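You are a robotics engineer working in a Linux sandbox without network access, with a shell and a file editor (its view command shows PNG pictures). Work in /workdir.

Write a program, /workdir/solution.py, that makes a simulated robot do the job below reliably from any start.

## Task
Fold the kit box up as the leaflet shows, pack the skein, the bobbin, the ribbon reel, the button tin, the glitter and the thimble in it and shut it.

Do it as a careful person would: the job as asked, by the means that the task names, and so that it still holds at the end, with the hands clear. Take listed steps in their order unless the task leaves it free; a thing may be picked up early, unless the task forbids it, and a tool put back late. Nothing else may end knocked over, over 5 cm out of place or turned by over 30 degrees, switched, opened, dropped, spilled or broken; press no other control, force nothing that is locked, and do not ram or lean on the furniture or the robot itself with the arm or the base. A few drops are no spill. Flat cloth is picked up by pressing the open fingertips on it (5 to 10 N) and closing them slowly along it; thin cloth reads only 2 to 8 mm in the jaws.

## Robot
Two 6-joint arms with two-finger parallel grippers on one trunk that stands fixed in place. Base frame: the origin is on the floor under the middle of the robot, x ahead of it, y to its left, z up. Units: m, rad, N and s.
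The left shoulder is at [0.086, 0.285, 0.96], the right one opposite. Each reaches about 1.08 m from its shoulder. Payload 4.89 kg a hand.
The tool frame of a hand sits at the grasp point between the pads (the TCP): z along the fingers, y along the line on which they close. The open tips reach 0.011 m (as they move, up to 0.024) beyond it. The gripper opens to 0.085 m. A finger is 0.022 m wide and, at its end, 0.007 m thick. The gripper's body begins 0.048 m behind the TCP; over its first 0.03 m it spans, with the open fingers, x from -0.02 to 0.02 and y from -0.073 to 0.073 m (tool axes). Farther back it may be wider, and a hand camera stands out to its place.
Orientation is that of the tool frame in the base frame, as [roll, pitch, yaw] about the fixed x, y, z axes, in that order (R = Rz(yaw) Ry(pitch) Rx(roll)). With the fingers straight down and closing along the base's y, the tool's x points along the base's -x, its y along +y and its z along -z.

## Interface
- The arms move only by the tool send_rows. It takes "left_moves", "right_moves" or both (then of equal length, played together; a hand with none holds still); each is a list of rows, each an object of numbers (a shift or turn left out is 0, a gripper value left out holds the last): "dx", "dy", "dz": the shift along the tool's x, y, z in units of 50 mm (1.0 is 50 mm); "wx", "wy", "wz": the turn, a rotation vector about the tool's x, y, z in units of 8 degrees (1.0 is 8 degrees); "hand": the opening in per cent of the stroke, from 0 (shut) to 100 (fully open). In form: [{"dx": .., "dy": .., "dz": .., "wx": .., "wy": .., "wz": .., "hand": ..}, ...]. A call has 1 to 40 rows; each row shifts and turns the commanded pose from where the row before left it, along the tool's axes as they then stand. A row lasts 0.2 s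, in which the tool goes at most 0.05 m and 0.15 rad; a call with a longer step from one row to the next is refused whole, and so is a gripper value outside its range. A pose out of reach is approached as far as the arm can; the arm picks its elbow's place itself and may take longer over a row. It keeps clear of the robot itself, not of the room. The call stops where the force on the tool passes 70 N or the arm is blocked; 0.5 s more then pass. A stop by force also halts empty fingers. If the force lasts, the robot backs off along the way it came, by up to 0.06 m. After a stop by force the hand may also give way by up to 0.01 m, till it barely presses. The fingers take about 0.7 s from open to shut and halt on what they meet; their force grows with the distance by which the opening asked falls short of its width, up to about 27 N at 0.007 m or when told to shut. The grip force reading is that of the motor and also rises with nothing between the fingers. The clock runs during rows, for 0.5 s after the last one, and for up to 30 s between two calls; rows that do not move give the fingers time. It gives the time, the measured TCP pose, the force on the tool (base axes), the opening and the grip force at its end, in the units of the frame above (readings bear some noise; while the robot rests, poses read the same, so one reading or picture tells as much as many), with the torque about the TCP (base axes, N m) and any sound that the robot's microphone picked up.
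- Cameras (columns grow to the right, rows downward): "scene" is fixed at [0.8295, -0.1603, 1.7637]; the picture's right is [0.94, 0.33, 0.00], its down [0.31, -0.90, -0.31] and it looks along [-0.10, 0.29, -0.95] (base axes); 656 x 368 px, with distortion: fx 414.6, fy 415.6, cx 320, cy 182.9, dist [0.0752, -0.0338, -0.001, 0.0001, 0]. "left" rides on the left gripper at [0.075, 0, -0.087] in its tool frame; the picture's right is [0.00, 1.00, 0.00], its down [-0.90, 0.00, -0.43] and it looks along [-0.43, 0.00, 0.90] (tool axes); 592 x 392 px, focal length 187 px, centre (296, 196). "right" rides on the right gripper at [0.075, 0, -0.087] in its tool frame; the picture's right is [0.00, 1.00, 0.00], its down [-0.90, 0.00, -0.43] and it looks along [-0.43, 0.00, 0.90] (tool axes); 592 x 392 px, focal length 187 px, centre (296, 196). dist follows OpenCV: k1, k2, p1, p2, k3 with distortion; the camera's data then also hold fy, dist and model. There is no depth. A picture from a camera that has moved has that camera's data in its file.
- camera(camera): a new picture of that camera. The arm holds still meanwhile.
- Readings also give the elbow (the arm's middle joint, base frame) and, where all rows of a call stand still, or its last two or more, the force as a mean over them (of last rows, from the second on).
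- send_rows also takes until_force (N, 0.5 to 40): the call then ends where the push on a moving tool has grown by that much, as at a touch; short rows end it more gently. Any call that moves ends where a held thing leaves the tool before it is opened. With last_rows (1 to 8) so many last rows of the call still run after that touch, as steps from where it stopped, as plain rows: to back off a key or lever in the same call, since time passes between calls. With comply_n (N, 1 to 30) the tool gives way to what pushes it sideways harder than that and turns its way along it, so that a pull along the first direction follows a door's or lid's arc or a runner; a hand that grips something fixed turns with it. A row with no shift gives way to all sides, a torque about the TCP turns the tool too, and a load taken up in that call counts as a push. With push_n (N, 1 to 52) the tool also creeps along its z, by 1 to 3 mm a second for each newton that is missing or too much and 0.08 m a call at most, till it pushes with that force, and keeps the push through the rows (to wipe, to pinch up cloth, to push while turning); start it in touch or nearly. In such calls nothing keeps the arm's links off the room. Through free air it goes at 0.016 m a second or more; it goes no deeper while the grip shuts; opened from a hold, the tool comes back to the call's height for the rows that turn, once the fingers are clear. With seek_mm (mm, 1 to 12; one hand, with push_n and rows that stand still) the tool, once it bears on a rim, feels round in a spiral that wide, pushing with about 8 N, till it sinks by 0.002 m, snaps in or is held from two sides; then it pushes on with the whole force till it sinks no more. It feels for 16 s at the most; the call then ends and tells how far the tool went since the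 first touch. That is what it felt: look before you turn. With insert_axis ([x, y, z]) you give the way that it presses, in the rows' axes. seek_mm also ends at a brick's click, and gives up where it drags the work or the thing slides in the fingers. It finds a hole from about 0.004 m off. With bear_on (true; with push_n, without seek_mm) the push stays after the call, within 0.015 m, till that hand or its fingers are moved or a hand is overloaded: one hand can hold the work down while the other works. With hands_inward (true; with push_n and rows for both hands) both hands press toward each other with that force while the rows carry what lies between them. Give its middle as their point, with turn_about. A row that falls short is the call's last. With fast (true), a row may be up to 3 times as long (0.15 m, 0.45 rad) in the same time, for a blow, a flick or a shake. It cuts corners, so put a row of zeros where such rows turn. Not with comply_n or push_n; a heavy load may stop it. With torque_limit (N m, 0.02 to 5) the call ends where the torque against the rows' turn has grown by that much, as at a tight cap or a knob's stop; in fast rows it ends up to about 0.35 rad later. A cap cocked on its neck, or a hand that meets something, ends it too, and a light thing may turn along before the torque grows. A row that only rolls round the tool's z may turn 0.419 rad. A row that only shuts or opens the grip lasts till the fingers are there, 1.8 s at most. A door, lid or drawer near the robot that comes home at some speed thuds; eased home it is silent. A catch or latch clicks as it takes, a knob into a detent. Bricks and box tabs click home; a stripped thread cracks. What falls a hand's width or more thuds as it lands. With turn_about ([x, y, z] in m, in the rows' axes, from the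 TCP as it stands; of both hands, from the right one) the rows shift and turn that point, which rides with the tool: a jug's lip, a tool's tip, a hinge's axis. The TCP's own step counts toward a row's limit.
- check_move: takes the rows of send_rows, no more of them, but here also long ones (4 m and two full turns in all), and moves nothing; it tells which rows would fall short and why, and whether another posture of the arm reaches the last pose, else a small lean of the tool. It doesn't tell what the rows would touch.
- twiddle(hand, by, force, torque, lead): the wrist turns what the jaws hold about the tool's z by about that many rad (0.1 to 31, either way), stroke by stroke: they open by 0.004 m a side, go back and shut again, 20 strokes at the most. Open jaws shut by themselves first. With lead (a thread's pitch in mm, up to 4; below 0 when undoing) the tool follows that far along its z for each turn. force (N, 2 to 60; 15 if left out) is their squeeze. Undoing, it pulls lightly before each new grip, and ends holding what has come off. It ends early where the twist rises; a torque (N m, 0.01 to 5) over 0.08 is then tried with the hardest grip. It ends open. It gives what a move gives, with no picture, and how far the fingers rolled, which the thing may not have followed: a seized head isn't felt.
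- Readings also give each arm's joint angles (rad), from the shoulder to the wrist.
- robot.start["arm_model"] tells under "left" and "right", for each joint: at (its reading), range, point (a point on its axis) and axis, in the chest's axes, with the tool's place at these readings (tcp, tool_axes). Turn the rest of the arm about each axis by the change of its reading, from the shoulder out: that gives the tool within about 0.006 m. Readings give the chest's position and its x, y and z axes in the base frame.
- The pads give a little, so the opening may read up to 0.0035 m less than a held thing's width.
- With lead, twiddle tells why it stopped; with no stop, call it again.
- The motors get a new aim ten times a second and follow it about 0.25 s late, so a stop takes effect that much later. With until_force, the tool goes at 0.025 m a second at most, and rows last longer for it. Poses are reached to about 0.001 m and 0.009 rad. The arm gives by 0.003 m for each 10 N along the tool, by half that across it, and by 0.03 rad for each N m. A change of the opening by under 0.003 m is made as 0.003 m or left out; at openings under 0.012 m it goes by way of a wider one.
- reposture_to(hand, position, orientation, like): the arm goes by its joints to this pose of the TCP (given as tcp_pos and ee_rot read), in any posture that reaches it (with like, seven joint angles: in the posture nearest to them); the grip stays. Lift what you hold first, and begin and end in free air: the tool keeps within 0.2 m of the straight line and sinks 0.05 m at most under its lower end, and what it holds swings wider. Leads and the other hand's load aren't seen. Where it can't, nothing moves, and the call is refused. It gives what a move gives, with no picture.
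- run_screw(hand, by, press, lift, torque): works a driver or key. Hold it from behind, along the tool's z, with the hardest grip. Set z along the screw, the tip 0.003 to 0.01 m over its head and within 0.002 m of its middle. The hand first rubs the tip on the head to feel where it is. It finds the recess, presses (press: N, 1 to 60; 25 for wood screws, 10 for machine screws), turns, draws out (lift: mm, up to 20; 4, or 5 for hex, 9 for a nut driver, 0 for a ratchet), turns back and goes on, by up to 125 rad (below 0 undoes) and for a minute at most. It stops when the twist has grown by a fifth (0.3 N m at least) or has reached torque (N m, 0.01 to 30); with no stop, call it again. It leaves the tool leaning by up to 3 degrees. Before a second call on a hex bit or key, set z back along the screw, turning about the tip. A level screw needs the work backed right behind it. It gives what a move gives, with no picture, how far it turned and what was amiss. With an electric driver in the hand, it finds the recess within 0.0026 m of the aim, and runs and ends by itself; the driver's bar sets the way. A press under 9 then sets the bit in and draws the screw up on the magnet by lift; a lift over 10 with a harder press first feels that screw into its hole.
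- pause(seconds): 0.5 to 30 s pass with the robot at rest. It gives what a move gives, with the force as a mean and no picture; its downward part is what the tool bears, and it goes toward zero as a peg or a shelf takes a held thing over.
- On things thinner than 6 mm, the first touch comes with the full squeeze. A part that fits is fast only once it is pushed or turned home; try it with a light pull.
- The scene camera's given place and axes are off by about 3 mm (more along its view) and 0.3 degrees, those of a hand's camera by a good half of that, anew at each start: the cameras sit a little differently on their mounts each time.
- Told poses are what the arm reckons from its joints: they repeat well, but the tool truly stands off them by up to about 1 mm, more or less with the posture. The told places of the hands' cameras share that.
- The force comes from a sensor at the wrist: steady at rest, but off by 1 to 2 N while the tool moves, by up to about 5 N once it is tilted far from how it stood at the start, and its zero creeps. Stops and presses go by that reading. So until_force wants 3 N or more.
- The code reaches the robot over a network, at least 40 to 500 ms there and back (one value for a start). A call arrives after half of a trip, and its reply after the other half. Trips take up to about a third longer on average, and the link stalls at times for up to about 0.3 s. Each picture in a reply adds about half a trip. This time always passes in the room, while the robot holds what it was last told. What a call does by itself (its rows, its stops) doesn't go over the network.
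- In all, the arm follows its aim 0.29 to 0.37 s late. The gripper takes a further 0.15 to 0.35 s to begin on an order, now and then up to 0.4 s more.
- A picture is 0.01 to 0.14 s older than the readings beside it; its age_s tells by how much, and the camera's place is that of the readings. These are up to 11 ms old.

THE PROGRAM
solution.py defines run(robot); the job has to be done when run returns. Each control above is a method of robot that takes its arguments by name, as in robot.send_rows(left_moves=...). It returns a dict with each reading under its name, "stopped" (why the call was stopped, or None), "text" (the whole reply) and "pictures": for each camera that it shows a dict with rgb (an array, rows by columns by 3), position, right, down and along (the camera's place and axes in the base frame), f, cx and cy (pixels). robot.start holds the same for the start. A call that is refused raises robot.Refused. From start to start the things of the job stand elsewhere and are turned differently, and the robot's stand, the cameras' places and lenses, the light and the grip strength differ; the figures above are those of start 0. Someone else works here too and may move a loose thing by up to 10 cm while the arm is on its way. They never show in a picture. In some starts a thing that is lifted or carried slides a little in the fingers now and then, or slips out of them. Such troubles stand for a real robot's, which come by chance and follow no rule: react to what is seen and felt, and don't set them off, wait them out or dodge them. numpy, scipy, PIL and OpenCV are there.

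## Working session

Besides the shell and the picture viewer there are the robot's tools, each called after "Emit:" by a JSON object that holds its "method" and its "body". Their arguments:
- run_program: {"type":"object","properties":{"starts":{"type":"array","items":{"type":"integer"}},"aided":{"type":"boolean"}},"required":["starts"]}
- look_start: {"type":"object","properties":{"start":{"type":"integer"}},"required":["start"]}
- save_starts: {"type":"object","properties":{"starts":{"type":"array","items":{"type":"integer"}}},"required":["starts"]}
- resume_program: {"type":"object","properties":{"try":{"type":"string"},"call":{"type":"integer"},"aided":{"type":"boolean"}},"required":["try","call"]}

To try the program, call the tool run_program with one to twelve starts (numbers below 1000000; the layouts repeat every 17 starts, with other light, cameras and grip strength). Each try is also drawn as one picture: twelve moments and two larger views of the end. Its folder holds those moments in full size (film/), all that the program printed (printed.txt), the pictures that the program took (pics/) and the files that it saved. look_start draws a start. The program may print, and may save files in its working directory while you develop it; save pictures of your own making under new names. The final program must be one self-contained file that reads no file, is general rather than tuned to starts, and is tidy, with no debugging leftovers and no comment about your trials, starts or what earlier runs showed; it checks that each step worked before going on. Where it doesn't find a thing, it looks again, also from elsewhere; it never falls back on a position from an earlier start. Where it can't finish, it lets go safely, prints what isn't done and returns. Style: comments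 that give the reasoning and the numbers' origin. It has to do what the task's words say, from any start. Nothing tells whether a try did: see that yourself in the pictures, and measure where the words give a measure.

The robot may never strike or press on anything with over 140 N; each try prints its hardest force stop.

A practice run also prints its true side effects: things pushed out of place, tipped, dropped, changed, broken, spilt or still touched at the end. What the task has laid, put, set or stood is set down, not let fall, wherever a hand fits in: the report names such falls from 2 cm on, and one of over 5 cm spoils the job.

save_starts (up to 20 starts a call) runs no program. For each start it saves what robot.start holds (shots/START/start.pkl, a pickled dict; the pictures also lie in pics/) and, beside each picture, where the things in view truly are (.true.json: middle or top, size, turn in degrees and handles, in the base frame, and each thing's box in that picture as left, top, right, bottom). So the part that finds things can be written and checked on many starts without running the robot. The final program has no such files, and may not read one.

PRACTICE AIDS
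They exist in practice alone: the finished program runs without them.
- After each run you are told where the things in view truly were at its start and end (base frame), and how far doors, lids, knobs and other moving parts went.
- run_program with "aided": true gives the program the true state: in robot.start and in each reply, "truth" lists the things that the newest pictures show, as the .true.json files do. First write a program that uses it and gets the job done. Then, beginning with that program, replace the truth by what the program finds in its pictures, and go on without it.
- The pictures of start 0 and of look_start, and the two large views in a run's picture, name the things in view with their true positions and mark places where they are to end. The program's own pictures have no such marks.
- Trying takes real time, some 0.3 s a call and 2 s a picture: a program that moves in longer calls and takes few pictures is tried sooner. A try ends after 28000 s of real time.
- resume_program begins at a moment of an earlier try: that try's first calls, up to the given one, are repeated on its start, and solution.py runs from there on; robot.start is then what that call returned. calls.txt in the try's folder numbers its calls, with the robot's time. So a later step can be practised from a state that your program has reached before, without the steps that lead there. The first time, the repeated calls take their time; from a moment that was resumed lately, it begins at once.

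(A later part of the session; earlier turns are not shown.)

```bash
cd /workdir && cat src/l_pack.py src/l_shut.py src/m_job.py
```

```text
# ---------------------------------------------------------------------------------------------
# Packing
# ---------------------------------------------------------------------------------------------

# The corners (u, v) of the part of the floor that ears, wings and flap keep clear of as the lid
# comes down.
PACKING = vec(-76, -78), vec(68, 78)
# A place (u, v) for each thing, the skein lying along v.  Packed in order, things and fingers
# then keep 10 from each other and from the walls.
SLOTS = {'skein': (-2, 32), 'bobbin': (46, 37), 'ribbon reel': (-6, -53), 'button tin': (45, -31),
         'glitter': (-48, -8), 'thimble': (-47, 42)}


HELD = 10   # the jaws read more than this on any of the things; the soft skein squashes to 19
# A thing in a hand, and the tool's pose in the thing's frame.
Load = collections.namedtuple('Load', 'side thing grasp')


def spare_room(thing, poses):
    """How far inside the packing area a thing lies, at each of these poses in the box's frame."""
    outline = thing.outline(poses)[..., :2]
    return np.minimum(outline - PACKING[0], PACKING[1] - outline).min((1, 2))


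def is_packed(job, thing):
    """Whether a thing lies in the packing area, give or take what pictures can tell."""
    return spare_room(thing, (invert(job.box.frame) @ thing.frame)[None])[0] > -4


def opening_for(thing, slope):
    """13 to spare a side; less where the jaws slope (a sine), or the lower one would be in the
    table before they are round the thing."""
    return thing.width + 26 - 22 * abs(slope)


def grasps(thing):
    """Costs, and tool poses in a thing's frame, for taking it by its sides.  The hand leans to
    reach far, best away from its camera; a round thing lets the jaws stay level then."""
    is_round = thing.length == thing.width
    costs, poses = [], []
    for camera, lean, roll in itertools.product(
            range(0, 360, 15 if is_round else 180), (-25, -12, 0, 12, 22, 30, 37, 44),
            (0,) if is_round else (0, -10, 10, -20, 20, -27, 27, -33, 33, -38, 38)):
        axes = turn(heading(camera), roll) @ tool(camera, camera + 180, lean)
        # The pads' lowest corner stays 2.5 over the table, also while the jaws are still open.
        wide = opening_for(thing, axes[2, 1])
        low = 2.5 + PAD_X * abs(axes[2, 0]) + (wide / 2 + 5) * abs(axes[2, 1])
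        middle = UP * thing.height * (0.7 if is_round else 0.5)
        beyond = min((middle[2] - low) / -axes[2, 2], 11)
        if beyond > -5:
            poses.append(frame(middle + (beyond - reach(thing.width)) * axes[:, 2], axes))
            costs.append(abs(lean) / 20 + (roll / 14) ** 2)
    return np.array(costs), np.array(poses)


def places_in_box(job, thing):
    """Costs, and poses in the box's frame, of the free places nearest to a thing's slot."""
    offsets = np.arange(-10, 11) * np.abs(np.arange(-10, 11)) ** 0.5 * 3.5
    slot = vec(*SLOTS[thing.name], CARD)
    spots = grid(frame(slot), offsets, offsets).reshape(-1, 3)
    poses = np.array([level(spot, 90) for spot in spots[norm(spots - slot).argsort()]])
    free = job.room.clearance(thing.outline(job.box.frame @ poses) + 5 * UP) > 5
    poses = poses[free & (spare_room(thing, poses) >= 0)][:50]
    yaws = range(0, 360, 15 if thing.length == thing.width else 180)
    poses = np.concatenate([poses @ level(0 * UP, yaw) for yaw in yaws])
    return norm(poses[:, :3, 3] - slot) / 8, poses


def places_on_table(job, thing):
    """The same for free places on the table near the box, where both arms reach well."""
    box, offsets = job.box, span(-360, 360, 30)
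    spots = grid(box.frame, offsets, offsets).reshape(-1, 3)
    costs = norm(spots - box.origin) / 100 + norm(spots - thing.frame[:3, 3]) / 200
    free = ((job.room.clearance(spots[:, None] + 30 * UP) > 85) & (norm(spots - box.origin) > 150)
            & (carry(invert(job.room.table), spots)[:, :2].min(1) > 60)
            & (norm(spots - thing.frame[:3, 3]) > 60) & (spots[:, 0] < 870))
    order = np.flatnonzero(free)[costs[free].argsort()][:30]
    swings = (0, -30, 30, -60, 60)
    poses = [invert(box.frame) @ level(spots[i], azimuth(thing.frame[:3, 0]) + swing)
             for i in order for swing in swings]
    return (costs[order, None] + np.abs(swings) / 100).ravel(), np.reshape(poses, (-1, 4, 4))


def take(job, side, name, grasp):
    """Take a thing from where it stands."""
    hands, thing = job.hands, job.room.things[name]
    pose, wide = thing.frame @ grasp, opening_for(thing, grasp[2, 1])
    hands.travel({side: (shifted(pose, -75 * pose[:3, 2]), wide)})
    hands.go(side, shifted(pose, -42 * pose[:3, 2]), touch='things')
    job.load = Load(side, job.room.things.pop(name), grasp)
    # Feeling its way, as the thing may have been moved since the last picture.
    if hands.go(side, pose, step=5, touch='things', until_force=6):
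        raise Trouble('a finger met something on the way down')
    hands.grip(side, 0, 'things')
    hands.expect_hold(side, HELD, wide - 4)


def bring(job, goal):
    """Carry the held thing, level, to over its `goal` in the box's frame.  It goes only as high as
    it has to, so that it would not fall far."""
    hands, (side, thing, grasp) = job.hands, job.load
    start, end = hands.pose[side] @ invert(grasp), job.box.frame @ goal
    yaw, swing = azimuth(start[:3, 0]), wrap(azimuth(end[:3, 0]) - azimuth(start[:3, 0]))
    # Of the two ways to turn, the one that does not take the last joint past its stop.
    for swing in (swing, swing - math.copysign(360, swing)):
        count = math.ceil(max(norm(end[:2, 3] - start[:2, 3]) / 15, abs(swing) / 7, 1))
        poses = np.array([level(start[:3, 3] + share * (end[:3, 3] - start[:3, 3]), yaw + share * swing)
                          for share in np.linspace(0, 1, count + 1)])
        if Posture(side, poses @ grasp).smooth():
            break
    heights, above = np.full(len(poses), np.inf), np.full(len(poses), True)
    for height in range(112, 10, -6):
        poses[:, 2, 3] = job.room.top + height
        spheres = Posture(side, poses @ grasp).spheres(thing.width)
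        free = np.minimum(job.room.clearance(thing.outline(poses)), job.room.gap(spheres)) > 13
        above &= free | (heights == np.inf)
        heights[above & free] = height
    if heights.max() == np.inf:
        raise NoWay('something is in the way')
    # Rising and sinking by 10 a step at most, it is up in good time.
    steps = np.arange(len(poses))
    poses[:, 2, 3] = job.room.top + (heights - 10 * (np.abs(steps - steps[:, None]) - 1).clip(0)).max(1)
    hands.go(side, *poses @ grasp, step=20, touch='things')
    hands.expect_hold(side, HELD, STROKE)


def put(job, goal):
    """Lower the held thing till it stands, which is early if it has slid in the fingers."""
    hands, (side, thing, grasp) = job.hands, job.load
    thing = thing.moved(job.box.frame @ goal)
    pose = thing.frame @ grasp
    height = hands.pose[side][2, 3] - pose[2, 3]
    hands.go(side, shifted(pose, height * UP), touch='things')
    if height > 50:
        hands.go(side, shifted(pose, 45 * UP), step=15, touch='things')
    hands.go(side, shifted(pose, -1.5 * UP), step=5, touch='things', until_force=4)
    if hands.pose[side][2, 3] > pose[2, 3] + 20:
        hands.go(side, shifted(pose, height * UP), step=15)
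        raise Trouble('it met something on the way down')
    hands.grip(side, max(hands.width(side), thing.width) + 8, 'things')
    job.load = None
    hands.go(side, shifted(pose, -35 * pose[:3, 2]), shifted(pose, 50 * UP - 35 * pose[:3, 2]),
             step=15, touch='things')
    job.room.things[thing.name] = thing


def deliver(job, side, goal):
    bring(job, goal)
    put(job, goal)


def fetch(job, side, name, grasp, goal):
    take(job, side, name, grasp)
    deliver(job, side, goal)


def best_goals(job, side, thing, grasp, places, count):
    """The few cheapest (cost, goal) among `places` for a thing that is held in this way."""
    costs, goals = places
    poses = job.box.frame @ goals @ grasp
    near = Posture(side, poses).spare > 1
    if not near.any():
        return []
    rows = np.stack([poses[near] @ frame(-back * UP) for back in (0, 18, 35)], axis=1)
    costs = costs[near] + job.rate(side, rows, thing.width + 8, 'things')[0]
    return [(costs[i], goals[near][i]) for i in costs.argsort()[:count] if costs[i] < np.inf]


def plan_fetch(job, name, find_places):
    """The cheapest Way to bring a thing to one of the places that find_places gives, or None."""
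    without = job.twin()
    thing = without.room.things.pop(name)
    (costs, poses), places, options = grasps(thing), find_places(without, thing), []
    rows = thing.frame @ np.stack([poses @ frame(-75 * UP), poses], axis=1)
    for side in OTHER:
        totals = costs + without.rate(side, rows, np.repeat(opening_for(thing, poses[:, 2, 1]), 2),
                                      'things')[0]
        options += [(totals[i], i, side) for i in totals.argsort()[:12] if totals[i] < np.inf]
    best = None
    for total, i, side in sorted(options) if len(places[0]) else ():
        if best and total + places[0].min() + 1 > best.cost:
            break
        variants = [(costs[i] + cost, (side, name, poses[i], goal))
                    for cost, goal in best_goals(without, side, thing, poses[i], places, 5)]
        way = job.plan(fetch, variants, job.parking)
        best = way if way and (not best or way.cost < best.cost) else best
    return best


def plan_deliver(job, find_places):
    """The same for the thing that is held."""
    side, thing, grasp = job.load
    goals = best_goals(job, side, thing, grasp, find_places(job, thing), 30)
    return job.plan(deliver, [(cost, (side, goal)) for cost, goal in goals], job.parking)


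def plan_pack(job, name):
    """Straight into the box; or, if the hand has to lean too far for that, first nearer to it."""
    if job.load:
        thing, plan = job.load.thing, functools.partial(plan_deliver, job)
    else:
        thing, plan = job.room.things[name], functools.partial(plan_fetch, job, name)
    direct = plan(places_in_box)
    if direct and (direct.cost < 6 or norm(thing.frame[:3, 3] - job.box.origin) < 280):
        return direct
    way = plan(places_on_table) or direct
    if way is None:
        raise NoWay('the arms have no way to do it')
    return way


# ---------------------------------------------------------------------------------------------
# Shutting the lid
# ---------------------------------------------------------------------------------------------

LID_CREASE = vec(-HALF_U, 0, 53)    # once the back wall stands
AJAR = {'back wall': 88, 'lid': 48}  # as far as the lid goes while the other hand pins the box


def on_lid(job, hand, slope, off=vec(0, 0, 0)):
    """The pose of the shut hand that holds the lid down at a slope, near its free end.  It works
    left (`hand` 1) or right (-1) of the middle, and leans that way to make room for the other."""
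    lean = min((90 - slope) * 0.45, 22)
    point = swung(LID_CREASE + hand * 50 * V, U, 140, slope, 1.5 + PAD_X * sin(lean))
    return job.box.pose(point + off, tool(hand * 90, hand * 90, lean), TIP + hand * 7 * V)


def lower_lid(job, side, hand):
    """Push the back wall up from behind, and the lid over."""
    def at(point):
        return job.box.pose(point + hand * 50 * V, tool(hand * 90), TIP + hand * 7 * V)

    job.hands.travel({side: (at(vec(-310, 0, 220)), 0)})
    track = [at(vec(-310, 0, 75))]
    track += [at(swung(vec(-HALF_U, 0, CARD / 2), -U, 216, angle) - 22 * UP) for angle in span(30, 90, 6)]
    track += [on_lid(job, hand, slope) for slope in (84, 76, 66, 56, 48, 41)]
    job.hands.go(side, *track, step=20, touch='card', shapes=())
    job.box.angle.update(AJAR)


def tuck(job, side, hand):
    """Take the lid over with the other hand, fold the flap in behind the front wall and press the
    lid down, while the first hand stands behind the box."""
    hands, other, how = job.hands, OTHER[side], dict(touch='card', shapes=(), close=True)
    crease = LID_CREASE - hand * 25 * V

    def straddling(slope, lower, rise=0):
        # One open finger lies on the lid, 42 from its corner, and the other at `lower`.
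        upper = swung(crease, U, LID - 42, slope, 1.5)
        opening, slant = norm(lower - upper), math.degrees(math.atan2(*(upper - lower)[[2, 0]] * (1, -1)))
        return job.box.pose((upper + lower) / 2 + rise * UP, tool(-hand * 90, 0, slant),
                            reach(opening) * UP), opening

    def on_flap(slope, angle, rise=0, depth=23):
        corner = swung(crease, U, LID, slope)
        return straddling(slope, swung(corner, U, depth, slope - angle, 1.5), rise)

    def behind(u, z):
        return job.box.pose(vec(u, crease[1], z), tool(180, 180, 15), reach(70) * UP), 70

    flap = job.box.angle['flap']
    hands.travel({side: (on_lid(job, hand, 41), 0), other: on_flap(28, flap, 75)}, touch='card', shapes=())
    hands.go(side, on_lid(job, hand, 35), on_lid(job, hand, 29), step=8, **how)
    job.box.angle['lid'] = 60
    glance(job)
    hands.go(other, on_flap(28, flap, 25), on_flap(28, flap, 10), on_flap(28, flap),
             on_flap(25, flap + 3), on_flap(22, flap + 7), **how)
    hands.go(side, on_lid(job, hand, 29, vec(-10, hand * 10, 25)),
             job.box.pose(vec(-60, hand * 80, 130), tool(hand * 135, hand * 120, 15)),
             behind(-125, 90), **how)
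    hands.go(side, behind(-112, 38), behind(-97, 38), step=10, **how)
    hands.go(other, *[on_flap(*way) for way in ((20, 84), (19, 92), (18, 98), (18, 104), (15, 104),
                                                (12, 104), (9, 104, 0, 20))], **how)
    hands.go(other, *[straddling(slope, vec(u, crease[1], z))
                      for slope, u, z in ((6, 84, 60), (3, 90, 59), (0, 94, 58), (-1.5, 94, 57))], **how)
    hands.wait(5)
    hands.nudge(other, 10 * UP, step=3, **how)
    hands.nudge(other, 60 * UP, **how)
    hands.go(side, behind(-122, 38), behind(-142, 100), step=10, **how)


# ---------------------------------------------------------------------------------------------
# The job
# ---------------------------------------------------------------------------------------------

def retreat(job, height=125):
    """Let go of the card, and draw both hands back along their fingers, which takes them apart."""
    hands = job.hands
    for side in sorted(OTHER, key=lambda side: -hands.pose[side][2, 3]):
        try:
            if 1.5 < hands.width(side) < 12:
                hands.grip(side, 30)
            rise, back = job.room.top + height - carry(hands.pose[side], TIP)[2], -hands.pose[side][:3, 2]
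            if rise > 0:
                first = shifted(hands.pose[side], min(rise, 70) * back / max(back[2], 0.7))
                hands.go(side, first, shifted(first, max(rise - 70, 0) * UP), step=15)
        except Trouble as trouble:
            print(f'Could not lift the {side} hand: {trouble}')


def prepare(job, plan, name=None):
    """Plan a step and bring the hands to its start; again if the box, or the thing of this name,
    proves to be elsewhere."""
    def place():
        return job.room.things[name].frame if name else job.box.frame

    for _ in range(4):
        way, planned = plan(), place()
        if way is None:
            raise NoWay('the arms have no way to do it')
        job.begin(way)
        if name:
            find(job, name, way.arguments[:1])
        else:
            look(job)
        far, angle = apart(planned, place())
        if far < 6 and angle < (6 if name else 2):
            job.begin(way)
            return way
    raise Trouble('it does not stay put')


def play(job, way):
    """Do a planned fold, with the other hand pinning the box."""
    hands, stand, pinning = job.hands, way.stand, OTHER[way.arguments[0]]
    hands.go(pinning, shifted(stand.pose, 6 * UP))
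    # Leaning fingers give as much again as the arm does.
    hands.nudge(pinning, -(6 + 1.25 * stand.force / hands.STIFFNESS) * UP, step=9)
    hands.press(pinning, -UP, stand.force, 8)
    way.script(job, *way.arguments)
    hands.go(pinning, shifted(stand.pose, 4 * UP), stand.above, step=20)
    if way.sequel:
        way.sequel(job, *way.arguments)


def fold(job, name):
    """Make a fold and see that it has taken; if not, again and further."""
    plan, angles, least = FOLDS[name]
    more = 0
    for _ in range(4):
        try:
            if plan(job, name, more) is None:
                make_room(job, [name])
            play(job, prepare(job, lambda: plan(job, name, more)))
            job.box.angle.update(angles)
        except Trouble as trouble:
            print(f'The {name} gave trouble: {trouble}')
            retreat(job)
        look(job, list(least))
        short = max(angle - job.box.angle[panel] for panel, angle in least.items())
        if short <= 0:
            if name == 'front wall':
                job.box.angle.update(angles)
            return
        print(f'The {name} is {short:.0f} degrees short')
        if short < 25:
            more = min(more + 5, 10)
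    raise Trouble(f'the {name} could not be folded')


def make_room(job, names):
    """Slide the box to where these folds can be done, unless they can be done where it is."""
    way = best_move(job, names)
    if way is not None:
        goal = way.arguments[1]
        way = prepare(job, lambda: plan_drag(job, goal))
        drag(job, *way.arguments)
        look(job)


def recover(job):
    """After trouble with a thing: see whether the hand still holds it, and raise the hand."""
    if job.load is None:
        return
    hands, (side, thing, grasp) = job.hands, job.load
    hands.wait(1)
    if hands.opening[side] or hands.width(side) < HELD:
        under = hands.pose[side] @ invert(grasp)
        under[2, 3] = job.room.top
        job.load, job.room.things[thing.name] = None, thing.moved(under)
    hands.nudge(side, max(job.room.top + 75 - carry(hands.pose[side], TIP)[2], 1) * UP, step=15)


def pack(job, name):
    """Put a thing in the box, and see that it lies there."""
    for _ in range(10):
        try:
            if job.load is None:
                find(job, name)
                if is_packed(job, job.room.things[name]):
                    return
                take(job, *prepare(job, lambda: plan_pack(job, name), name).arguments[:3])
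            # The box is loose too: it is looked at before the way to it, and from right over it.
            look(job)
            way, planned = plan_pack(job, name), job.box.frame
            job.begin(way)
            side, goal = way.arguments
            bring(job, goal)
            glance(job, [side])
            if max(apart(planned, job.box.frame)) > 8:
                raise Trouble('the box has been moved')
            put(job, goal)
        except Trouble as trouble:
            print(f'The {name} gave trouble: {trouble}')
            recover(job)
    raise Trouble(f'the {name} could not be packed')


def shut(job):
    """Shut the lid, and see that it stays shut."""
    for _ in range(4):
        try:
            make_room(job, ['lid'])
            play(job, prepare(job, lambda: plan_shut(job, 'lid')))
        except Trouble as trouble:
            print(f'The lid gave trouble: {trouble}')
        retreat(job, 250)       # over a lid that springs up again
        look_at_lid(job)
        gap = 180 - job.box.angle['back wall'] - job.box.angle['lid']
        if gap < 6 and job.box.angle['back wall'] > 80:
            return
        print(f'The lid stands {gap:.0f} degrees open')
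        if gap > 60:
            for name in SIZES:
                pack(job, name)     # something may be in its way
    raise Trouble('the lid could not be shut')
```

```bash
cd /workdir && cat d_full.py d_log.py recs.py dev.py build.py lg.sh ed.py
```

```text
def find(job,name,cams=()):
    for c in cams: job.picture(c)
    if not cams or name not in TRUTH:
        th=job.room.things.get(name)
        job.view(th.frame[:3,3],230) if th else None
    if name not in TRUTH: job.picture('scene')
    t=TRUTH[name]; old=job.room.things.get(name)
    yaw=t['yaw'] if name=='skein' else azimuth(old.frame[:3,0]) if old else 0
    if old and abs(wrap(yaw-azimuth(old.frame[:3,0])))>90: yaw+=180
    job.room.things[name]=Thing(name,level(vec(*1000*vec(*t['centre'][:2]),job.room.top),yaw))
@guarded
def run(robot):
    job=JOB[0]=Job(robot); A=list(FOLDS)
    survey(job); mark('survey')
    snap(job); true_things(job)
    for x,y in ((560,110),(560,300),(780,110),(780,300)):
        job.view(carry(job.room.table,(x,y,0)),300); true_things(job)
    mark('items')
    fold(job,A[0]); make_room(job,A[1:7]); mark('moved1')
    for n in A[1:7]: fold(job,n); mark(n)
    make_room(job,A[7:11]); mark('moved2')
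    for n in A[7:11]: fold(job,n); mark(n)
    for n in SIZES: pack(job,n); mark(n)
    shut(job); mark('lid')


# ---- development harness (not part of the final program) ----
import pickle,traceback,base64,builtins,time
np.set_printoptions(suppress=True,precision=1,linewidth=200)
REC=[]; NCALL=[0]; JOB=[None]; STATES={}; TRUTH={}
def log(*a):
    with open('log.txt','a') as f: builtins.print(*a,file=f)
_call=RealHands.call
def _logged(self,control,**kw):
    r=_call(self,control,**kw); NCALL[0]+=1
    if control=='camera':
        tt=r.get('truth') or []; tt=tt.get('things',tt) if isinstance(tt,dict) else tt
        TRUTH.clear(); TRUTH.update({t['name']:t for t in tt})
        REC.append(dict({k:v for k,v in {**self.reply,**r}.items() if k not in('arm_model','pictures')},n=NCALL[0],box=box_state(self.room.box),mounts=copy.deepcopy(JOB[0].mounts),
            pictures={c:{k:v for k,v in s.items() if k!='rgb'} for c,s in r['pictures'].items()}))
        log(NCALL[0],'  pic',kw['camera'],true_line(self.room.box))
    else:
        ex=[l[:170] for l in r['text'].split('\n') if l and not l.startswith(('left','right','chest','time_s')) and 'as much as was asked' not in l and 'stops so far' not in l]
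        out=[]
        for s in OTHER:
            if s+'_moves' in kw or norm(self.force(s))>3:
                p=carry(self.measured(s),TIP); f=self.force(s); b=self.room.box
                if b is not None: p=carry(invert(b.frame),p); f=f@b.frame[:3,:3]
                out.append(f"{s[0].upper() if s+'_moves' in kw else s[0]}{p.round(1)} F{f.round(0)} w{self.width(s):.0f}")
        log(NCALL[0],'t%.0f'%r['time_s'],' '.join(out),('STOP '+str(r['stopped'])[:75]) if r['stopped'] else '',ex or '')
    return r
RealHands.call=_logged
def box_state(b): return None if b is None else (b.origin.copy(),b.yaw,dict(b.angle))
TNAME={'right side':'left side','left side':'right side','right front ear':'left front ear','left front ear':'right front ear','right back ear':'left back ear','left back ear':'right back ear','right wing':'left lid wing','left wing':'right lid wing','flap':'lid flap'}
def short(n): return ''.join(w[0] for w in n.split()) if ' ' in n else n
def true_line(b):
    if not TRUTH or b is None: return ''
    out=[]
    if 'kit box' in TRUTH:
        t=TRUTH['kit box']; out.append(f"true@{carry(invert(b.frame),1000*vec(*t['centre']))[:2]} {wrap(t['yaw']-90-b.yaw):.1f} tilt{t['tilt']}")
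    for n in PANELS:
        t=TRUTH.get('kit box '+TNAME.get(n,n))
        if t and 'now' in t and abs(t['now'])>1: out.append(f"{short(n)}={t['now']:.0f}")
    for n in SIZES:
        t=TRUTH.get(n)
        if t and (n not in LAST or norm(vec(*t['centre'])-LAST[n]['centre'])>0.004 or t['tilt']!=LAST[n]['tilt']):
            LAST[n]=t; log('    TRUE',n,1000*vec(*t['centre']),'inbox',carry(invert(b.frame),1000*vec(*t['centre'])),'yaw',t['yaw'],'tilt',t['tilt'])
    return ' '.join(out)
LAST={}
def mark(name):
    j=JOB[0]; log('=====',name,'call',NCALL[0])
    st={k:v for k,v in j.__dict__.items() if k not in('hands','room','load')}
    room=dict(j.room.__dict__); room['box']=box_state(j.room.box); room['things']={n:dict(t.__dict__) for n,t in j.room.things.items()}
    STATES[name]=dict(n=NCALL[0],job=copy.deepcopy(st),room=copy.deepcopy(room),pose=dict(j.hands.pose),opening=dict(j.hands.opening),zero=dict(j.hands.zero))
    pickle.dump(STATES,open('states.pkl','wb')); pickle.dump(REC,open('rec.pkl','wb'))
def restore(robot,st):
    extra='left_tcp_pos' not in robot.start
    class R:
        Refused=robot.Refused
        start=robot.pause(seconds=0.5) if extra else robot.start
        def __getattr__(s,k): return getattr(robot,k)
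    j=Job(R()); JOB[0]=j; j.__dict__.update(st['job']); j.room.__dict__.update(st['room']); NCALL[0]=st['n']+extra
    o,y,a=st['room']['box']; j.room.box=Box(o,y); j.room.box.angle=a
    j.room.things={}
    for n,d in st['room']['things'].items(): t=Thing.__new__(Thing); t.__dict__.update(d); j.room.things[n]=t
    j.hands.pose,j.hands.opening,j.hands.zero=st['pose'],st['opening'],st['zero']
    return j
def guarded(f):
    def run(robot):
        try: f(robot)
        except Exception:
            log(traceback.format_exc()); builtins.print(traceback.format_exc()[-500:])
        pickle.dump(REC,open('rec.pkl','wb'))
    return run

NAMES=list(SIZES)
def est_line(b):
    return f"est@{b.origin.round(1)} {b.yaw:.1f} "+' '.join(f"{short(n)}={a:.0f}" for n,a in b.angle.items() if abs(a)>1)
_locate=locate
def locate(box,pictures,changed=()):
    b,sure=_locate(box,pictures,changed)
    log('    locate',len(pictures),sure,[f'{x:.0f}/{y}' for x,y in [edge_tally(b,pictures,n) for n in [PANELS,*([n] for n in changed)]]],est_line(b),'|',true_line(b))
    return b,sure
_begin=Job.begin
def begin(self,way):
    log('    begin %.1f'%way.cost,way.script.__name__,[a if not isinstance(a,np.ndarray) else '' for a in way.arguments],'least %.0f'%way.trial.least,(carry(invert(self.box.frame),carry(way.stand.pose,TIP)).round(),(way.stand.pose[:3,2]@self.box.frame[:3,:3]).round(2).tolist()) if way.stand and way.stand.force else '')
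    _begin(self,way)
Job.begin=begin
def true_things(job):
    for n in NAMES:
        if n in TRUTH: job.room.things[n]=Thing(n,level(vec(*1000*vec(*TRUTH[n]['centre'][:2]),job.room.top),TRUTH[n]['yaw'] if n=='skein' else 0))

_follow=RealHands.follow
def follow(self,side,poses,opening):
    n=NCALL[0]; _follow(self,side,poses,opening)
    if NCALL[0]>n:
        m=self.measured(side); b=self.pose[side]
        log('    off',side[0],(m[:3,3]-b[:3,3]).round(1),Rotation.from_matrix(m[:3,:3]@b[:3,:3].T).as_rotvec(degrees=True).round(1))
RealHands.follow=follow
def snap(job,*cams):
    for c in cams or ('scene',): job.picture(c)

def print(*a): log('PRINT',*a); builtins.print(*a)
from dev import *
import re
def load(run):
    """list of dicts with pic, box (belief), truth"""
    run=glob.glob(f'/workdir/runs/{run}*')[0]; rec=pickle.load(open(run+'/rec.pkl','rb'))
    files=sorted(f[:-4] for f in glob.glob(run+'/pics/*.png') if '/000_' not in f)
    js=[json.load(open(f+'.json')) if __import__('os').path.exists(f+'.json') else None for f in files]
    out=[]; k=0
    for r in rec:
        cam,s=list(r['pictures'].items())[0]
        while k<len(files) and not (files[k].endswith(cam) and (cam=='scene' or np.allclose(js[k]['position'],s['position'],atol=2e-4))): k+=1
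        if k>=len(files): break
        s=dict(s,rgb=cv2.imread(files[k]+'.png')[:,:,::-1].copy()); k+=1
        b=None
        if r['box']: b=Box(*r['box'][:2]); b.angle=dict(r['box'][2])
        tt=r.get('truth') or []; tt=tt.get('things',tt) if isinstance(tt,dict) else tt
        out.append(dict(n=r['n'],pic=Picture(s,cam,arms_of(r),copy.deepcopy(r['mounts'])),box=b,truth={t['name']:t for t in tt},file=files[k-1],r=r))
    return out
TNAME={'right side':'left side','left side':'right side','right front ear':'left front ear','left front ear':'right front ear','right back ear':'left back ear','left back ear':'right back ear','right wing':'left lid wing','left wing':'right lid wing','flap':'lid flap'}
def true_box(e):
    b=e['box'].bent({}); t=e['truth']['kit box']; b.origin[:2]=1000*vec(*t['centre'][:2]); b.yaw=t['yaw']-90
    for n in PANELS:
        t=e['truth'].get('kit box '+TNAME.get(n,n))
        if t and 'now' in t: b.angle[n]=t['now']
    return b
from core import *
import core,json,pickle,glob,time,lay
np.set_printoptions(suppress=True,precision=2,linewidth=200)
def mounts0(): return {c:np.zeros(6) for c in (LEFT,RIGHT,'scene')}
def pose_of(d,h): return frame(np.array(d[h+'_tcp_pos'])*1000,Rotation.from_euler('xyz',d[h+'_ee_rot']).as_matrix())
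def arms_of(d): return [Posture(h,pose_of(d,h)).spheres(min(85,d[h+'_width']*1000)) for h in (LEFT,RIGHT)]
def start_pics(i):
    d=pickle.load(open(f'/workdir/shots/{i}/start.pkl','rb')); m=mounts0()
    return [Picture(s,c,arms_of(d),m) for c,s in d['pictures'].items()]
def shot(prefix):
    c=json.load(open(prefix+'.json')); c['rgb']=cv2.imread(prefix+'.png')[:,:,::-1].copy(); return c
def draw(pic,box=None,k=2,mask=True):
    im=np.clip(pic.rgb,0,255).astype(np.uint8)[:,:,::-1].copy()
    if mask: im[pic.clear<0.5,0]=np.clip(im[pic.clear<0.5,0].astype(int)+70,0,255)
    im=cv2.resize(im,None,fx=k,fy=k,interpolation=cv2.INTER_CUBIC)
    if box is not None:
        n,pl,px,nr,ln=visible_edges(box,pic,PANELS); m=edge_misses(pic,px,nr,ln,2)
        for p,mm in zip(px,m):
            cv2.circle(im,tuple(np.round(((p+0.5)*k-0.5)*8).astype(int).tolist()),8,(0,255,0) if abs(mm)<1 else (0,255,255) if abs(mm)<3 else (255,0,255),-1,cv2.LINE_AA,3)
    return im
def sheet(ims,cols,path='/workdir/tmp/a.png'):
    H=max(i.shape[0] for i in ims); W=max(i.shape[1] for i in ims); out=np.zeros((H*-(-len(ims)//cols),W*cols,3),np.uint8)
    for k,i in enumerate(ims): out[H*(k//cols):H*(k//cols)+i.shape[0],W*(k%cols):W*(k%cols)+i.shape[1]]=i
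    cv2.imwrite(path,out)
import glob,sys
src=''.join(open(f).read() for f in sorted(glob.glob('/workdir/src/*.py')))
open('/workdir/core.py','w').write(src.rstrip()+'\n')
if len(sys.argv)>1:
    extra=''.join(open(f).read() for f in sys.argv[1:] if f!='final')
    open('/workdir/solution.py','w').write(src.rstrip()+'\n'+extra)
#!/bin/bash
# lg.sh RUN N : last N log lines, compact, with the peek merged onto the move's line
tail -$2 /workdir/runs/$1*/log.txt | grep -v "  off " | sed 's/r\[-1[0-9][0-9].*w0//; s/l\[-1[0-9][0-9].*w0//; s/[rl][fb]e=[0-9]*//g; s/[rl]s=[0-9]*//g; s/tilt0//; s/\. / /g; s/  */ /g' | awk '/ pic scene/{sub(/^[0-9]* pic scene/,""); printf " ||%s", $0; next}{printf "\n%s",$0}' | cut -c1-200; echo
def sub(path,*pairs):
    p='/workdir/'+path; s=open(p).read()
    for a,b in zip(pairs[::2],pairs[1::2]):
        assert s.count(a)==1,(path,s.count(a),a[:80])
        s=s.replace(a,b)
    open(p,'w').write(s)
def cut(path,start,end,new):
    p='/workdir/'+path; s=open(p).read(); i=s.index(start); j=s.index(end,i+1) if end else len(s)
    open(p,'w').write(s[:i]+new+s[j:])
```

```bash
cd /workdir && cat src/d_hands.py; ls runs | tail -30
```

```text
# ---------------------------------------------------------------------------------------------
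# The room and the moves in it
# ---------------------------------------------------------------------------------------------

TABLE_SIZE = vec(900, 700)
LEAFLET_SIZE, LEAFLET_LEAN = vec(420, 297), 28      # an A3 board, leaning back on a strut
PLATE = Solid(frame(vec(0, 0, 750)), (150, 520, 50))  # what the arms stand on


class Room:
    """What is known to stand where."""

    def __init__(self):
        self.top = 740.0        # a usual table height; pictures and then a touch correct it
        self.table = None       # frame at its near right corner, x along its right edge
        self.leaflet = None     # frame at the middle of its foot, x along the foot
        self.box = None
        self.things = {}

    def board(self):
        """The leaflet's face: x along its foot and y up its slope."""
        return self.leaflet @ frame(vec(0, 0, 0), turn((1, 0, 0), 90 - LEAFLET_LEAN))

    def fixed_solids(self):
        solids = [PLATE]
        if self.table is not None:
            # The table stands in a corner, with walls behind its far and its left edge.
            length, width = TABLE_SIZE
            solids += [Solid(self.table @ frame(vec(length + 520, 0, 0)), (500, 2000, 2000)),
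                       Solid(self.table @ frame(vec(0, width + 520, 0)), (2000, 500, 2000))]
        if self.leaflet is None:
            # Till the leaflet is found, it might stand anywhere.
            return solids + [Solid(frame(vec(1200, 0, self.top)), (950, 2000, 270))]
        # Grown by 6, as its place is known less well than that of the box.
        width, height = LEAFLET_SIZE / 2
        return solids + [
            Solid(self.board() @ frame(vec(0, height, -3)), (width + 6, height + 6, 8)),
            Solid(self.leaflet @ frame(vec(0, 160, 125)), (width + 6, 45, 130))]

    def gap(self, spheres, touch=None, shapes=None):
        """The least gap between an arm and the room, for each pose.

        `touch` names what the hand is at work on.  It is bound to be near that, so such gaps count
        fourfold, and the pads may meet the table (and the card, if that is what they work on).
        `shapes` are the states of the box to keep clear of, if not the present one.
        """
        def gaps(solids, part=slice(None)):
            distances = [solid.distance(spheres[:, part]) - RADII[part] for solid in solids]
            return np.min(distances, axis=(0, 2)) if distances else np.inf

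        boxes = [self.box] if shapes is None else shapes
        panels = [solid for box in boxes if box for solid in box.solids()]
        table = (spheres[..., 2] - self.top - RADII)[:, PADS if touch else 0:].min(1)
        near = np.minimum(table, gaps(panels, slice(PADS if touch == 'card' else 0, None)))
        things = gaps([thing.solid() for thing in self.things.values()], slice(HAND))
        return np.minimum(np.minimum(near * (4 if touch else 1), gaps(self.fixed_solids())),
                          things * (4 if touch == 'things' else 1))

    def clearance(self, points):
        """The least distance from each row of points to what stands on the table."""
        solids = self.fixed_solids() + self.box.solids() + [t.solid() for t in self.things.values()]
        return np.min([solid.distance(points).min(-1) for solid in solids], axis=0)


def gap_between(one, other, hands=True):
    """The least gap between two arms; without `hands`, hand against hand is left out.  The links'
    housings are cylinders, whose rims stand some 15 out of the spheres."""
    gaps = sphere_gaps(one, RADII, other, RADII) - 15
    gaps[..., :HAND, :HAND] += 15 if hands else np.inf
    return gaps.min((-1, -2))


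def own_gap(spheres):
    """The least gap between a hand and its own arm, from the shoulder to the forearm."""
    arm = slice(HAND, -6)
    return sphere_gaps(spheres[:, :HAND], RADII[:HAND], spheres[:, arm], RADII[arm]).min((1, 2))


class Hands:
    """Both hands in a rehearsal: moves are only checked, and the least gap is kept.

    A track is a list of poses, or of (pose, opening) where the jaws are to move as well.
    """

    live = False
    clicks = 0          # how many have been heard
    ROW_TURN = 8        # just under the 0.15 rad that a row may turn
    CHECK_STEP = 15     # poses are checked this far apart; less than a finger is wide
    STIFFNESS = 2.8     # N for each mm that the tool is held back from its aim

    def __init__(self, room, pose, opening):
        self.room, self.pose, self.opening = room, dict(pose), dict(opening)
        self.least, self.spare, self.swept, self.first = np.inf, np.inf, [], {}

    def spheres(self, side):
        return Posture(side, self.pose[side]).spheres(self.opening[side])

    def steps(self, tracks, step):
        """Cut tracks into steps of equal number: {side: (poses, openings)}."""
        out = {side: ([self.pose[side]], [self.opening[side]]) for side in tracks}
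        for ways in zip(*tracks.values()):
            ways = [way if isinstance(way, tuple) else (way, out[side][1][-1])
                    for side, way in zip(tracks, ways)]
            sizes = [apart(out[side][0][-1], pose) for side, (pose, _) in zip(tracks, ways)]
            count = max(math.ceil(max(far / step, angle / self.ROW_TURN, 1) - 1e-6)
                        for far, angle in sizes)
            for side, (pose, opening) in zip(tracks, ways):
                out[side][0].extend(between(out[side][0][-1], pose, count))
                out[side][1].extend([opening] * count)
        return {side: (np.array(poses), np.array(openings, float))
                for side, (poses, openings) in out.items()}

    def move(self, tracks, step=30, touch=None, shapes=None, close=False, until_force=None):
        """Move along tracks by `step` a row.  `touch` and `shapes` are as in Room.gap; `close`
        marks work where the hands are nearer to each other than their spheres can tell.  Returns
        whether the move was ended by meeting `until_force`."""
        bodies = {}
        for side, (poses, openings) in self.steps(tracks, self.CHECK_STEP).items():
            posture = Posture(side, poses)
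            self.spare = min(self.spare, posture.spare.min())
            if self.spare < 1 or not posture.smooth():
                raise NoWay(f'out of the {side} arm\'s reach')
            bodies[side] = spheres = posture.spheres(openings)
            self.least = min(self.least, self.room.gap(spheres, touch, shapes).min(),
                             own_gap(spheres).min())
            self.pose[side], self.opening[side] = poses[-1], openings[-1]
            self.swept.append(spheres)
        if len(self.pose) == 2:
            left, right = (bodies[s] if s in bodies else self.spheres(s) for s in (LEFT, RIGHT))
            self.least = min(self.least, gap_between(left, right, not close).min())
        if self.least < 0:
            raise NoWay('something is in the way')
        return False

    def go(self, side, *track, **how):
        return self.move({side: track}, **how)

    def nudge(self, side, shift, **how):
        return self.go(side, shifted(self.pose[side], shift), **how)

    def grip(self, side, opening, touch='card', **how):
        self.go(side, (self.pose[side], opening), touch=touch, **how)

    def travel(self, goals, **how):
        """Bring hands through free air to {side: (pose, opening)}."""
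        for side, (pose, opening) in goals.items():
            self.pose[side], self.opening[side] = pose, opening
            self.first.setdefault(side, (pose, opening))
        self.move({side: [goal] for side, goal in goals.items()}, **how)

    def width(self, side):
        """What the jaws read; in a rehearsal, what was asked."""
        return self.opening[side]

    def force(self, side):
        """The force on a hand; none in a rehearsal."""
        return np.zeros(3)

    def wait(self, seconds):
        """Stand still; nothing to rehearse."""

    def press(self, side, direction, force, within):
        """Go on or back along `direction` till the hand pushes with `force`; nothing to rehearse."""

    def expect_hold(self, side, least, most):
        """Check that the jaws hold something of a width in this range; nothing to rehearse."""

    def expect_height(self, side, least, most):
        """The same for the height over the table at which something holds the tips up."""

    def route(self, side, goal, opening):
        """Poses that lead through free air to `goal`, or None.

        Place, lean and the last joint's angle are blended, so the hand turns the way round that
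        does not meet that joint's stop.  Tried in turn: straight there; up, over and down; and
        the same by way of a chance point.
        """
        ends = Posture(side, [self.pose[side], goal])
        first, last = ends.poses[:, :3, 3]
        widest, other = max(opening, self.opening[side]), self.spheres(OTHER[side])
        twist = math.degrees(abs(ends.joints[1, 5] - ends.joints[0, 5]))
        twist += math.degrees(math.acos(min(1, ends.poses[0, :3, 2] @ goal[:3, 2])))

        def gaps(posture):
            spheres = posture.spheres(widest)
            return np.min([self.room.gap(spheres), gap_between(spheres, other), own_gap(spheres)], 0)

        def through(knots):
            # The hand turns on the middle legs only, and the way is cut finely enough to check.
            run = np.cumsum([0, *norm(np.diff(knots[1:-1], axis=0)) + 1e-3])
            turned = np.concatenate([[0], run / run[-1], [1]])
            cost = np.maximum(norm(np.diff(knots, axis=0)) / 20, np.diff(turned) * twist / 5)
            cost = np.cumsum([0, *cost + 1e-3])
            at = span(0, cost[-1], 1)
            share = np.interp(at, cost, turned)[:, None]
            z = (1 - share) * ends.poses[0, :3, 2] + share * goal[:3, 2]
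            z /= norm(z)[:, None]
            y = np.cross(z, (1, 0, 0))
            y /= norm(y)[:, None]
            poses = np.tile(np.eye(4), (len(at), 1, 1))
            poses[:, :3, :3] = np.stack([np.cross(y, z), y, z], axis=-1)
            poses[:, :3, 3] = np.column_stack([np.interp(at, cost, k) for k in knots.T])
            return Posture(side, poses).rolled_to(np.interp(share[:, 0], (0, 1), ends.joints[:, 5]))

        chance, at_ends, best = np.random.default_rng(0), gaps(ends), (-6, None)
        for attempt in range(250 if at_ends[1] > -3 else 0):
            rise = (0, 0, 60, 130, 220)[attempt] if attempt < 5 else chance.uniform(0, 300)
            height = max(first[2], last[2]) + rise
            knots = [first, vec(*first[:2], height), vec(*last[:2], height), last]
            if attempt == 0:
                knots = [first, first, last, last]
            elif attempt >= 5:
                knots[1][2], knots[2][2] = chance.uniform((first[2], last[2]), height + 1)
                knots.insert(2, (knots[1] + knots[2]) / 2 + chance.normal(0, (170, 170, 50)))
            posture = Posture(side, through(np.array(knots)))
            if posture.spare.min() < min(1, ends.spare.min()) - 0.2:
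                continue
            # 25 free on the way; near an end that has less, the gap only has to grow.
            places = posture.poses[:, :3, 3]
            need = np.minimum(at_ends[0] + norm(places - first) / 6,
                              at_ends[1] + norm(places - last) / 6).clip(max=25)
            short = (gaps(posture) - need).min()
            if short > best[0]:
                best = short, posture.poses
            if short > -2 or attempt > 60 and best[1] is not None:
                break
        return best[1]


class RealHands(Hands):
    """Both hands of the robot."""

    live = True

    def __init__(self, robot, room):
        self.robot, self.reply = robot, robot.start
        super().__init__(room, {side: self.measured(side) for side in OTHER},
                         {side: self.width(side) for side in OTHER})
        self.zero = {side: vec(*self.reply[f'{side}_ft_force']) for side in OTHER}

    def measured(self, side):
        axes = Rotation.from_euler('xyz', self.reply[f'{side}_ee_rot']).as_matrix()
        return frame(1000 * vec(*self.reply[f'{side}_tcp_pos']), axes)

    def width(self, side):
        return min(1000 * self.reply[f'{side}_width'], STROKE)

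    def force(self, side):
        return vec(*self.reply[f'{side}_ft_force']) - self.zero[side]

    def call(self, control, **arguments):
        try:
            reply = getattr(self.robot, control)(**arguments)
        except self.robot.Refused as refusal:
            raise Trouble(f'the robot refused a call: {refusal}') from None
        self.clicks += sum(line.count('click') for line in reply['text'].splitlines()
                           if line.startswith('heard'))
        if control != 'camera':     # that one brings no readings
            self.reply = reply
        return reply

    def wait(self, seconds):
        self.call('pause', seconds=seconds)

    def move(self, tracks, step=30, touch=None, shapes=None, close=False, until_force=None):
        steps, rows = self.steps(tracks, step), {}
        for side, (poses, openings) in steps.items():
            posture = Posture(side, poses)
            if posture.spare[1:].min() < min(0.2, posture.spare[0]) or not posture.smooth():
                raise NoWay(f'out of the {side} arm\'s reach')
            rows[side] = []
            for i in range(1, len(poses)):
                change = invert(poses[i - 1]) @ poses[i]
                twist = Rotation.from_matrix(change[:3, :3]).as_rotvec(degrees=True)
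                row = dict(zip(('dx', 'dy', 'dz', 'wx', 'wy', 'wz'),
                               [*(change[:3, 3] / 50).tolist(), *(twist / 8).tolist()]))
                if openings[i] != openings[i - 1]:
                    row['hand'] = float(np.clip(100 * openings[i] / STROKE, 0, 100))
                rows[side].append(row)
        count, options = len(poses) - 1, {'until_force': until_force} if until_force else {}
        holding = [side for side in OTHER if self.opening[side] == 0 and self.width(side) > 1.5]
        for first in range(0, count, 40):
            last = min(first + 40, count)
            self.call('send_rows', **{f'{side}_moves': rows[side][first:last] for side in rows},
                      **options)
            for side, (poses, openings) in steps.items():
                self.pose[side], self.opening[side] = poses[last], openings[last]
            stopped = self.reply['stopped']
            if not stopped:
                continue
            if until_force and 'as was asked' in stopped:
                # The robot then aims at the point of the way that the tool got to.
                for side, (poses, _) in steps.items():
                    fine = np.concatenate([between(a, b, 60) for a, b in zip(poses[:-1], poses[1:])])
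                    here = self.measured(side)
                    self.pose[side] = min(fine, key=lambda pose: sum(apart(pose, here)))
                return True
            # After any other stop, it aims at where the hands are.
            for side in OTHER:
                self.pose[side] = self.measured(side)
                self.opening[side] = 0 if side in holding else self.width(side)
            if 'left the tool' not in stopped or set(holding) & set(steps):
                raise Trouble(stopped.split(';')[0])
            # It also takes open jaws that touch the card with both fingers for a hold.
            row = first + int(re.search(r'row (\d+)', stopped)[1])
            return self.move({side: list(zip(*steps[side]))[row:] for side in steps}, step,
                             until_force=until_force)
        return False

    def press(self, side, direction, force, within):
        for _ in range(6):
            missing = force + self.force(side) @ direction
            if abs(missing) < 0.15 * force or within <= 0:
                break
            further = np.clip(missing / self.STIFFNESS, -6, min(within, 6))
            self.nudge(side, further * direction, step=4)
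            within -= further
        if -self.force(side) @ direction < 0.4 * force:
            raise Trouble(f'the {side} hand met nothing where it was to push')

    def expect_hold(self, side, least, most):
        if not least <= self.width(side) <= most:
            raise Trouble(f'the {side} jaws read {self.width(side):.0f} mm, not {least} to {most}')

    def expect_height(self, side, least, most):
        height = carry(self.measured(side), TIP)[2] - self.room.top
        if not least <= height <= most:
            raise Trouble(f'the {side} hand came to rest {height:.0f} mm high, not {least} to {most}')

    def travel(self, goals, **how):
        goals = {side: (pose, opening) for side, (pose, opening) in goals.items()
                 if max(apart(self.pose[side], pose)) > 0.1 or opening != self.opening[side]}
        # One hand after the other; if each is in the other's way, both first go home.
        for order in itertools.permutations(goals):
            trial, routes = Hands(self.room, self.pose, self.opening), {}
            for side in order:
                routes[side] = trial.route(side, *goals[side])
                if routes[side] is None:
                    break
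                trial.pose[side], trial.opening[side] = goals[side]
            else:
                for side in order:
                    self.follow(side, routes[side], goals[side][1])
                return
        homes = {side: (self.home(side), self.opening[side]) for side in goals}
        if all(apart(self.pose[side], homes[side][0])[0] < 5 for side in goals):
            raise NoWay('no free way for the arms')
        self.travel(homes)
        self.travel(goals)

    def home(self, side):
        """High in front of the arm's own shoulder, above all that stands on the table."""
        y = SHOULDER[1] if side == RIGHT else -SHOULDER[1]
        return frame(vec(420, y, self.room.top + 360), tool(180))

    def follow(self, side, poses, opening):
        """Play a finely cut route in rows of nearly full length, and check where it ended."""
        cost = np.cumsum([0] + [max(far / 44, angle / (self.ROW_TURN - 0.7)) + 1e-6 for far, angle
                                in map(apart, poses[:-1], poses[1:])])
        track = []
        for at in span(0, cost[-1], 1)[1:-1]:
            i = np.searchsorted(cost, at) - 1
            fine = between(poses[i], poses[i + 1], 20)
            track.append(fine[min(19, int(20 * (at - cost[i]) / (cost[i + 1] - cost[i])))])
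        # The last row stands still, so that the arm has settled for a picture.
        self.go(side, *[(pose, opening) for pose in track + [poses[-1]] * 2], step=49)
        for patience in (True, False):
            far, angle = apart(self.measured(side), self.pose[side])
            if far < 2.5 and angle < 1.2:       # twice what the arm is said to be good to
                break
            if patience:
                self.wait(0.7)
            else:
                # Rows are steps from the robot's own aim, and a stop has moved that.
                self.pose[side] = self.measured(side)
                if far > 15 or angle > 6:
                    raise Trouble(f'the {side} arm did not get where it was sent')
                self.go(side, poses[-1], poses[-1])
        self.zero[side] = vec(*self.reply[f'{side}_ft_force'])


033_start7
033_start9
034_start0
035_start0
036_start0
036_start11
036_start5
037_start11
038_start11
039_start11
040_start11
041_start11
042_start11
043_start11
044_start0
044_start13
044_start4
044_start9
045_start1
045_start16
045_start7
045_start8
046_start16
047_start16
048_start16
049_start16
050_start16
051_start16
052_start16
053_start16
```

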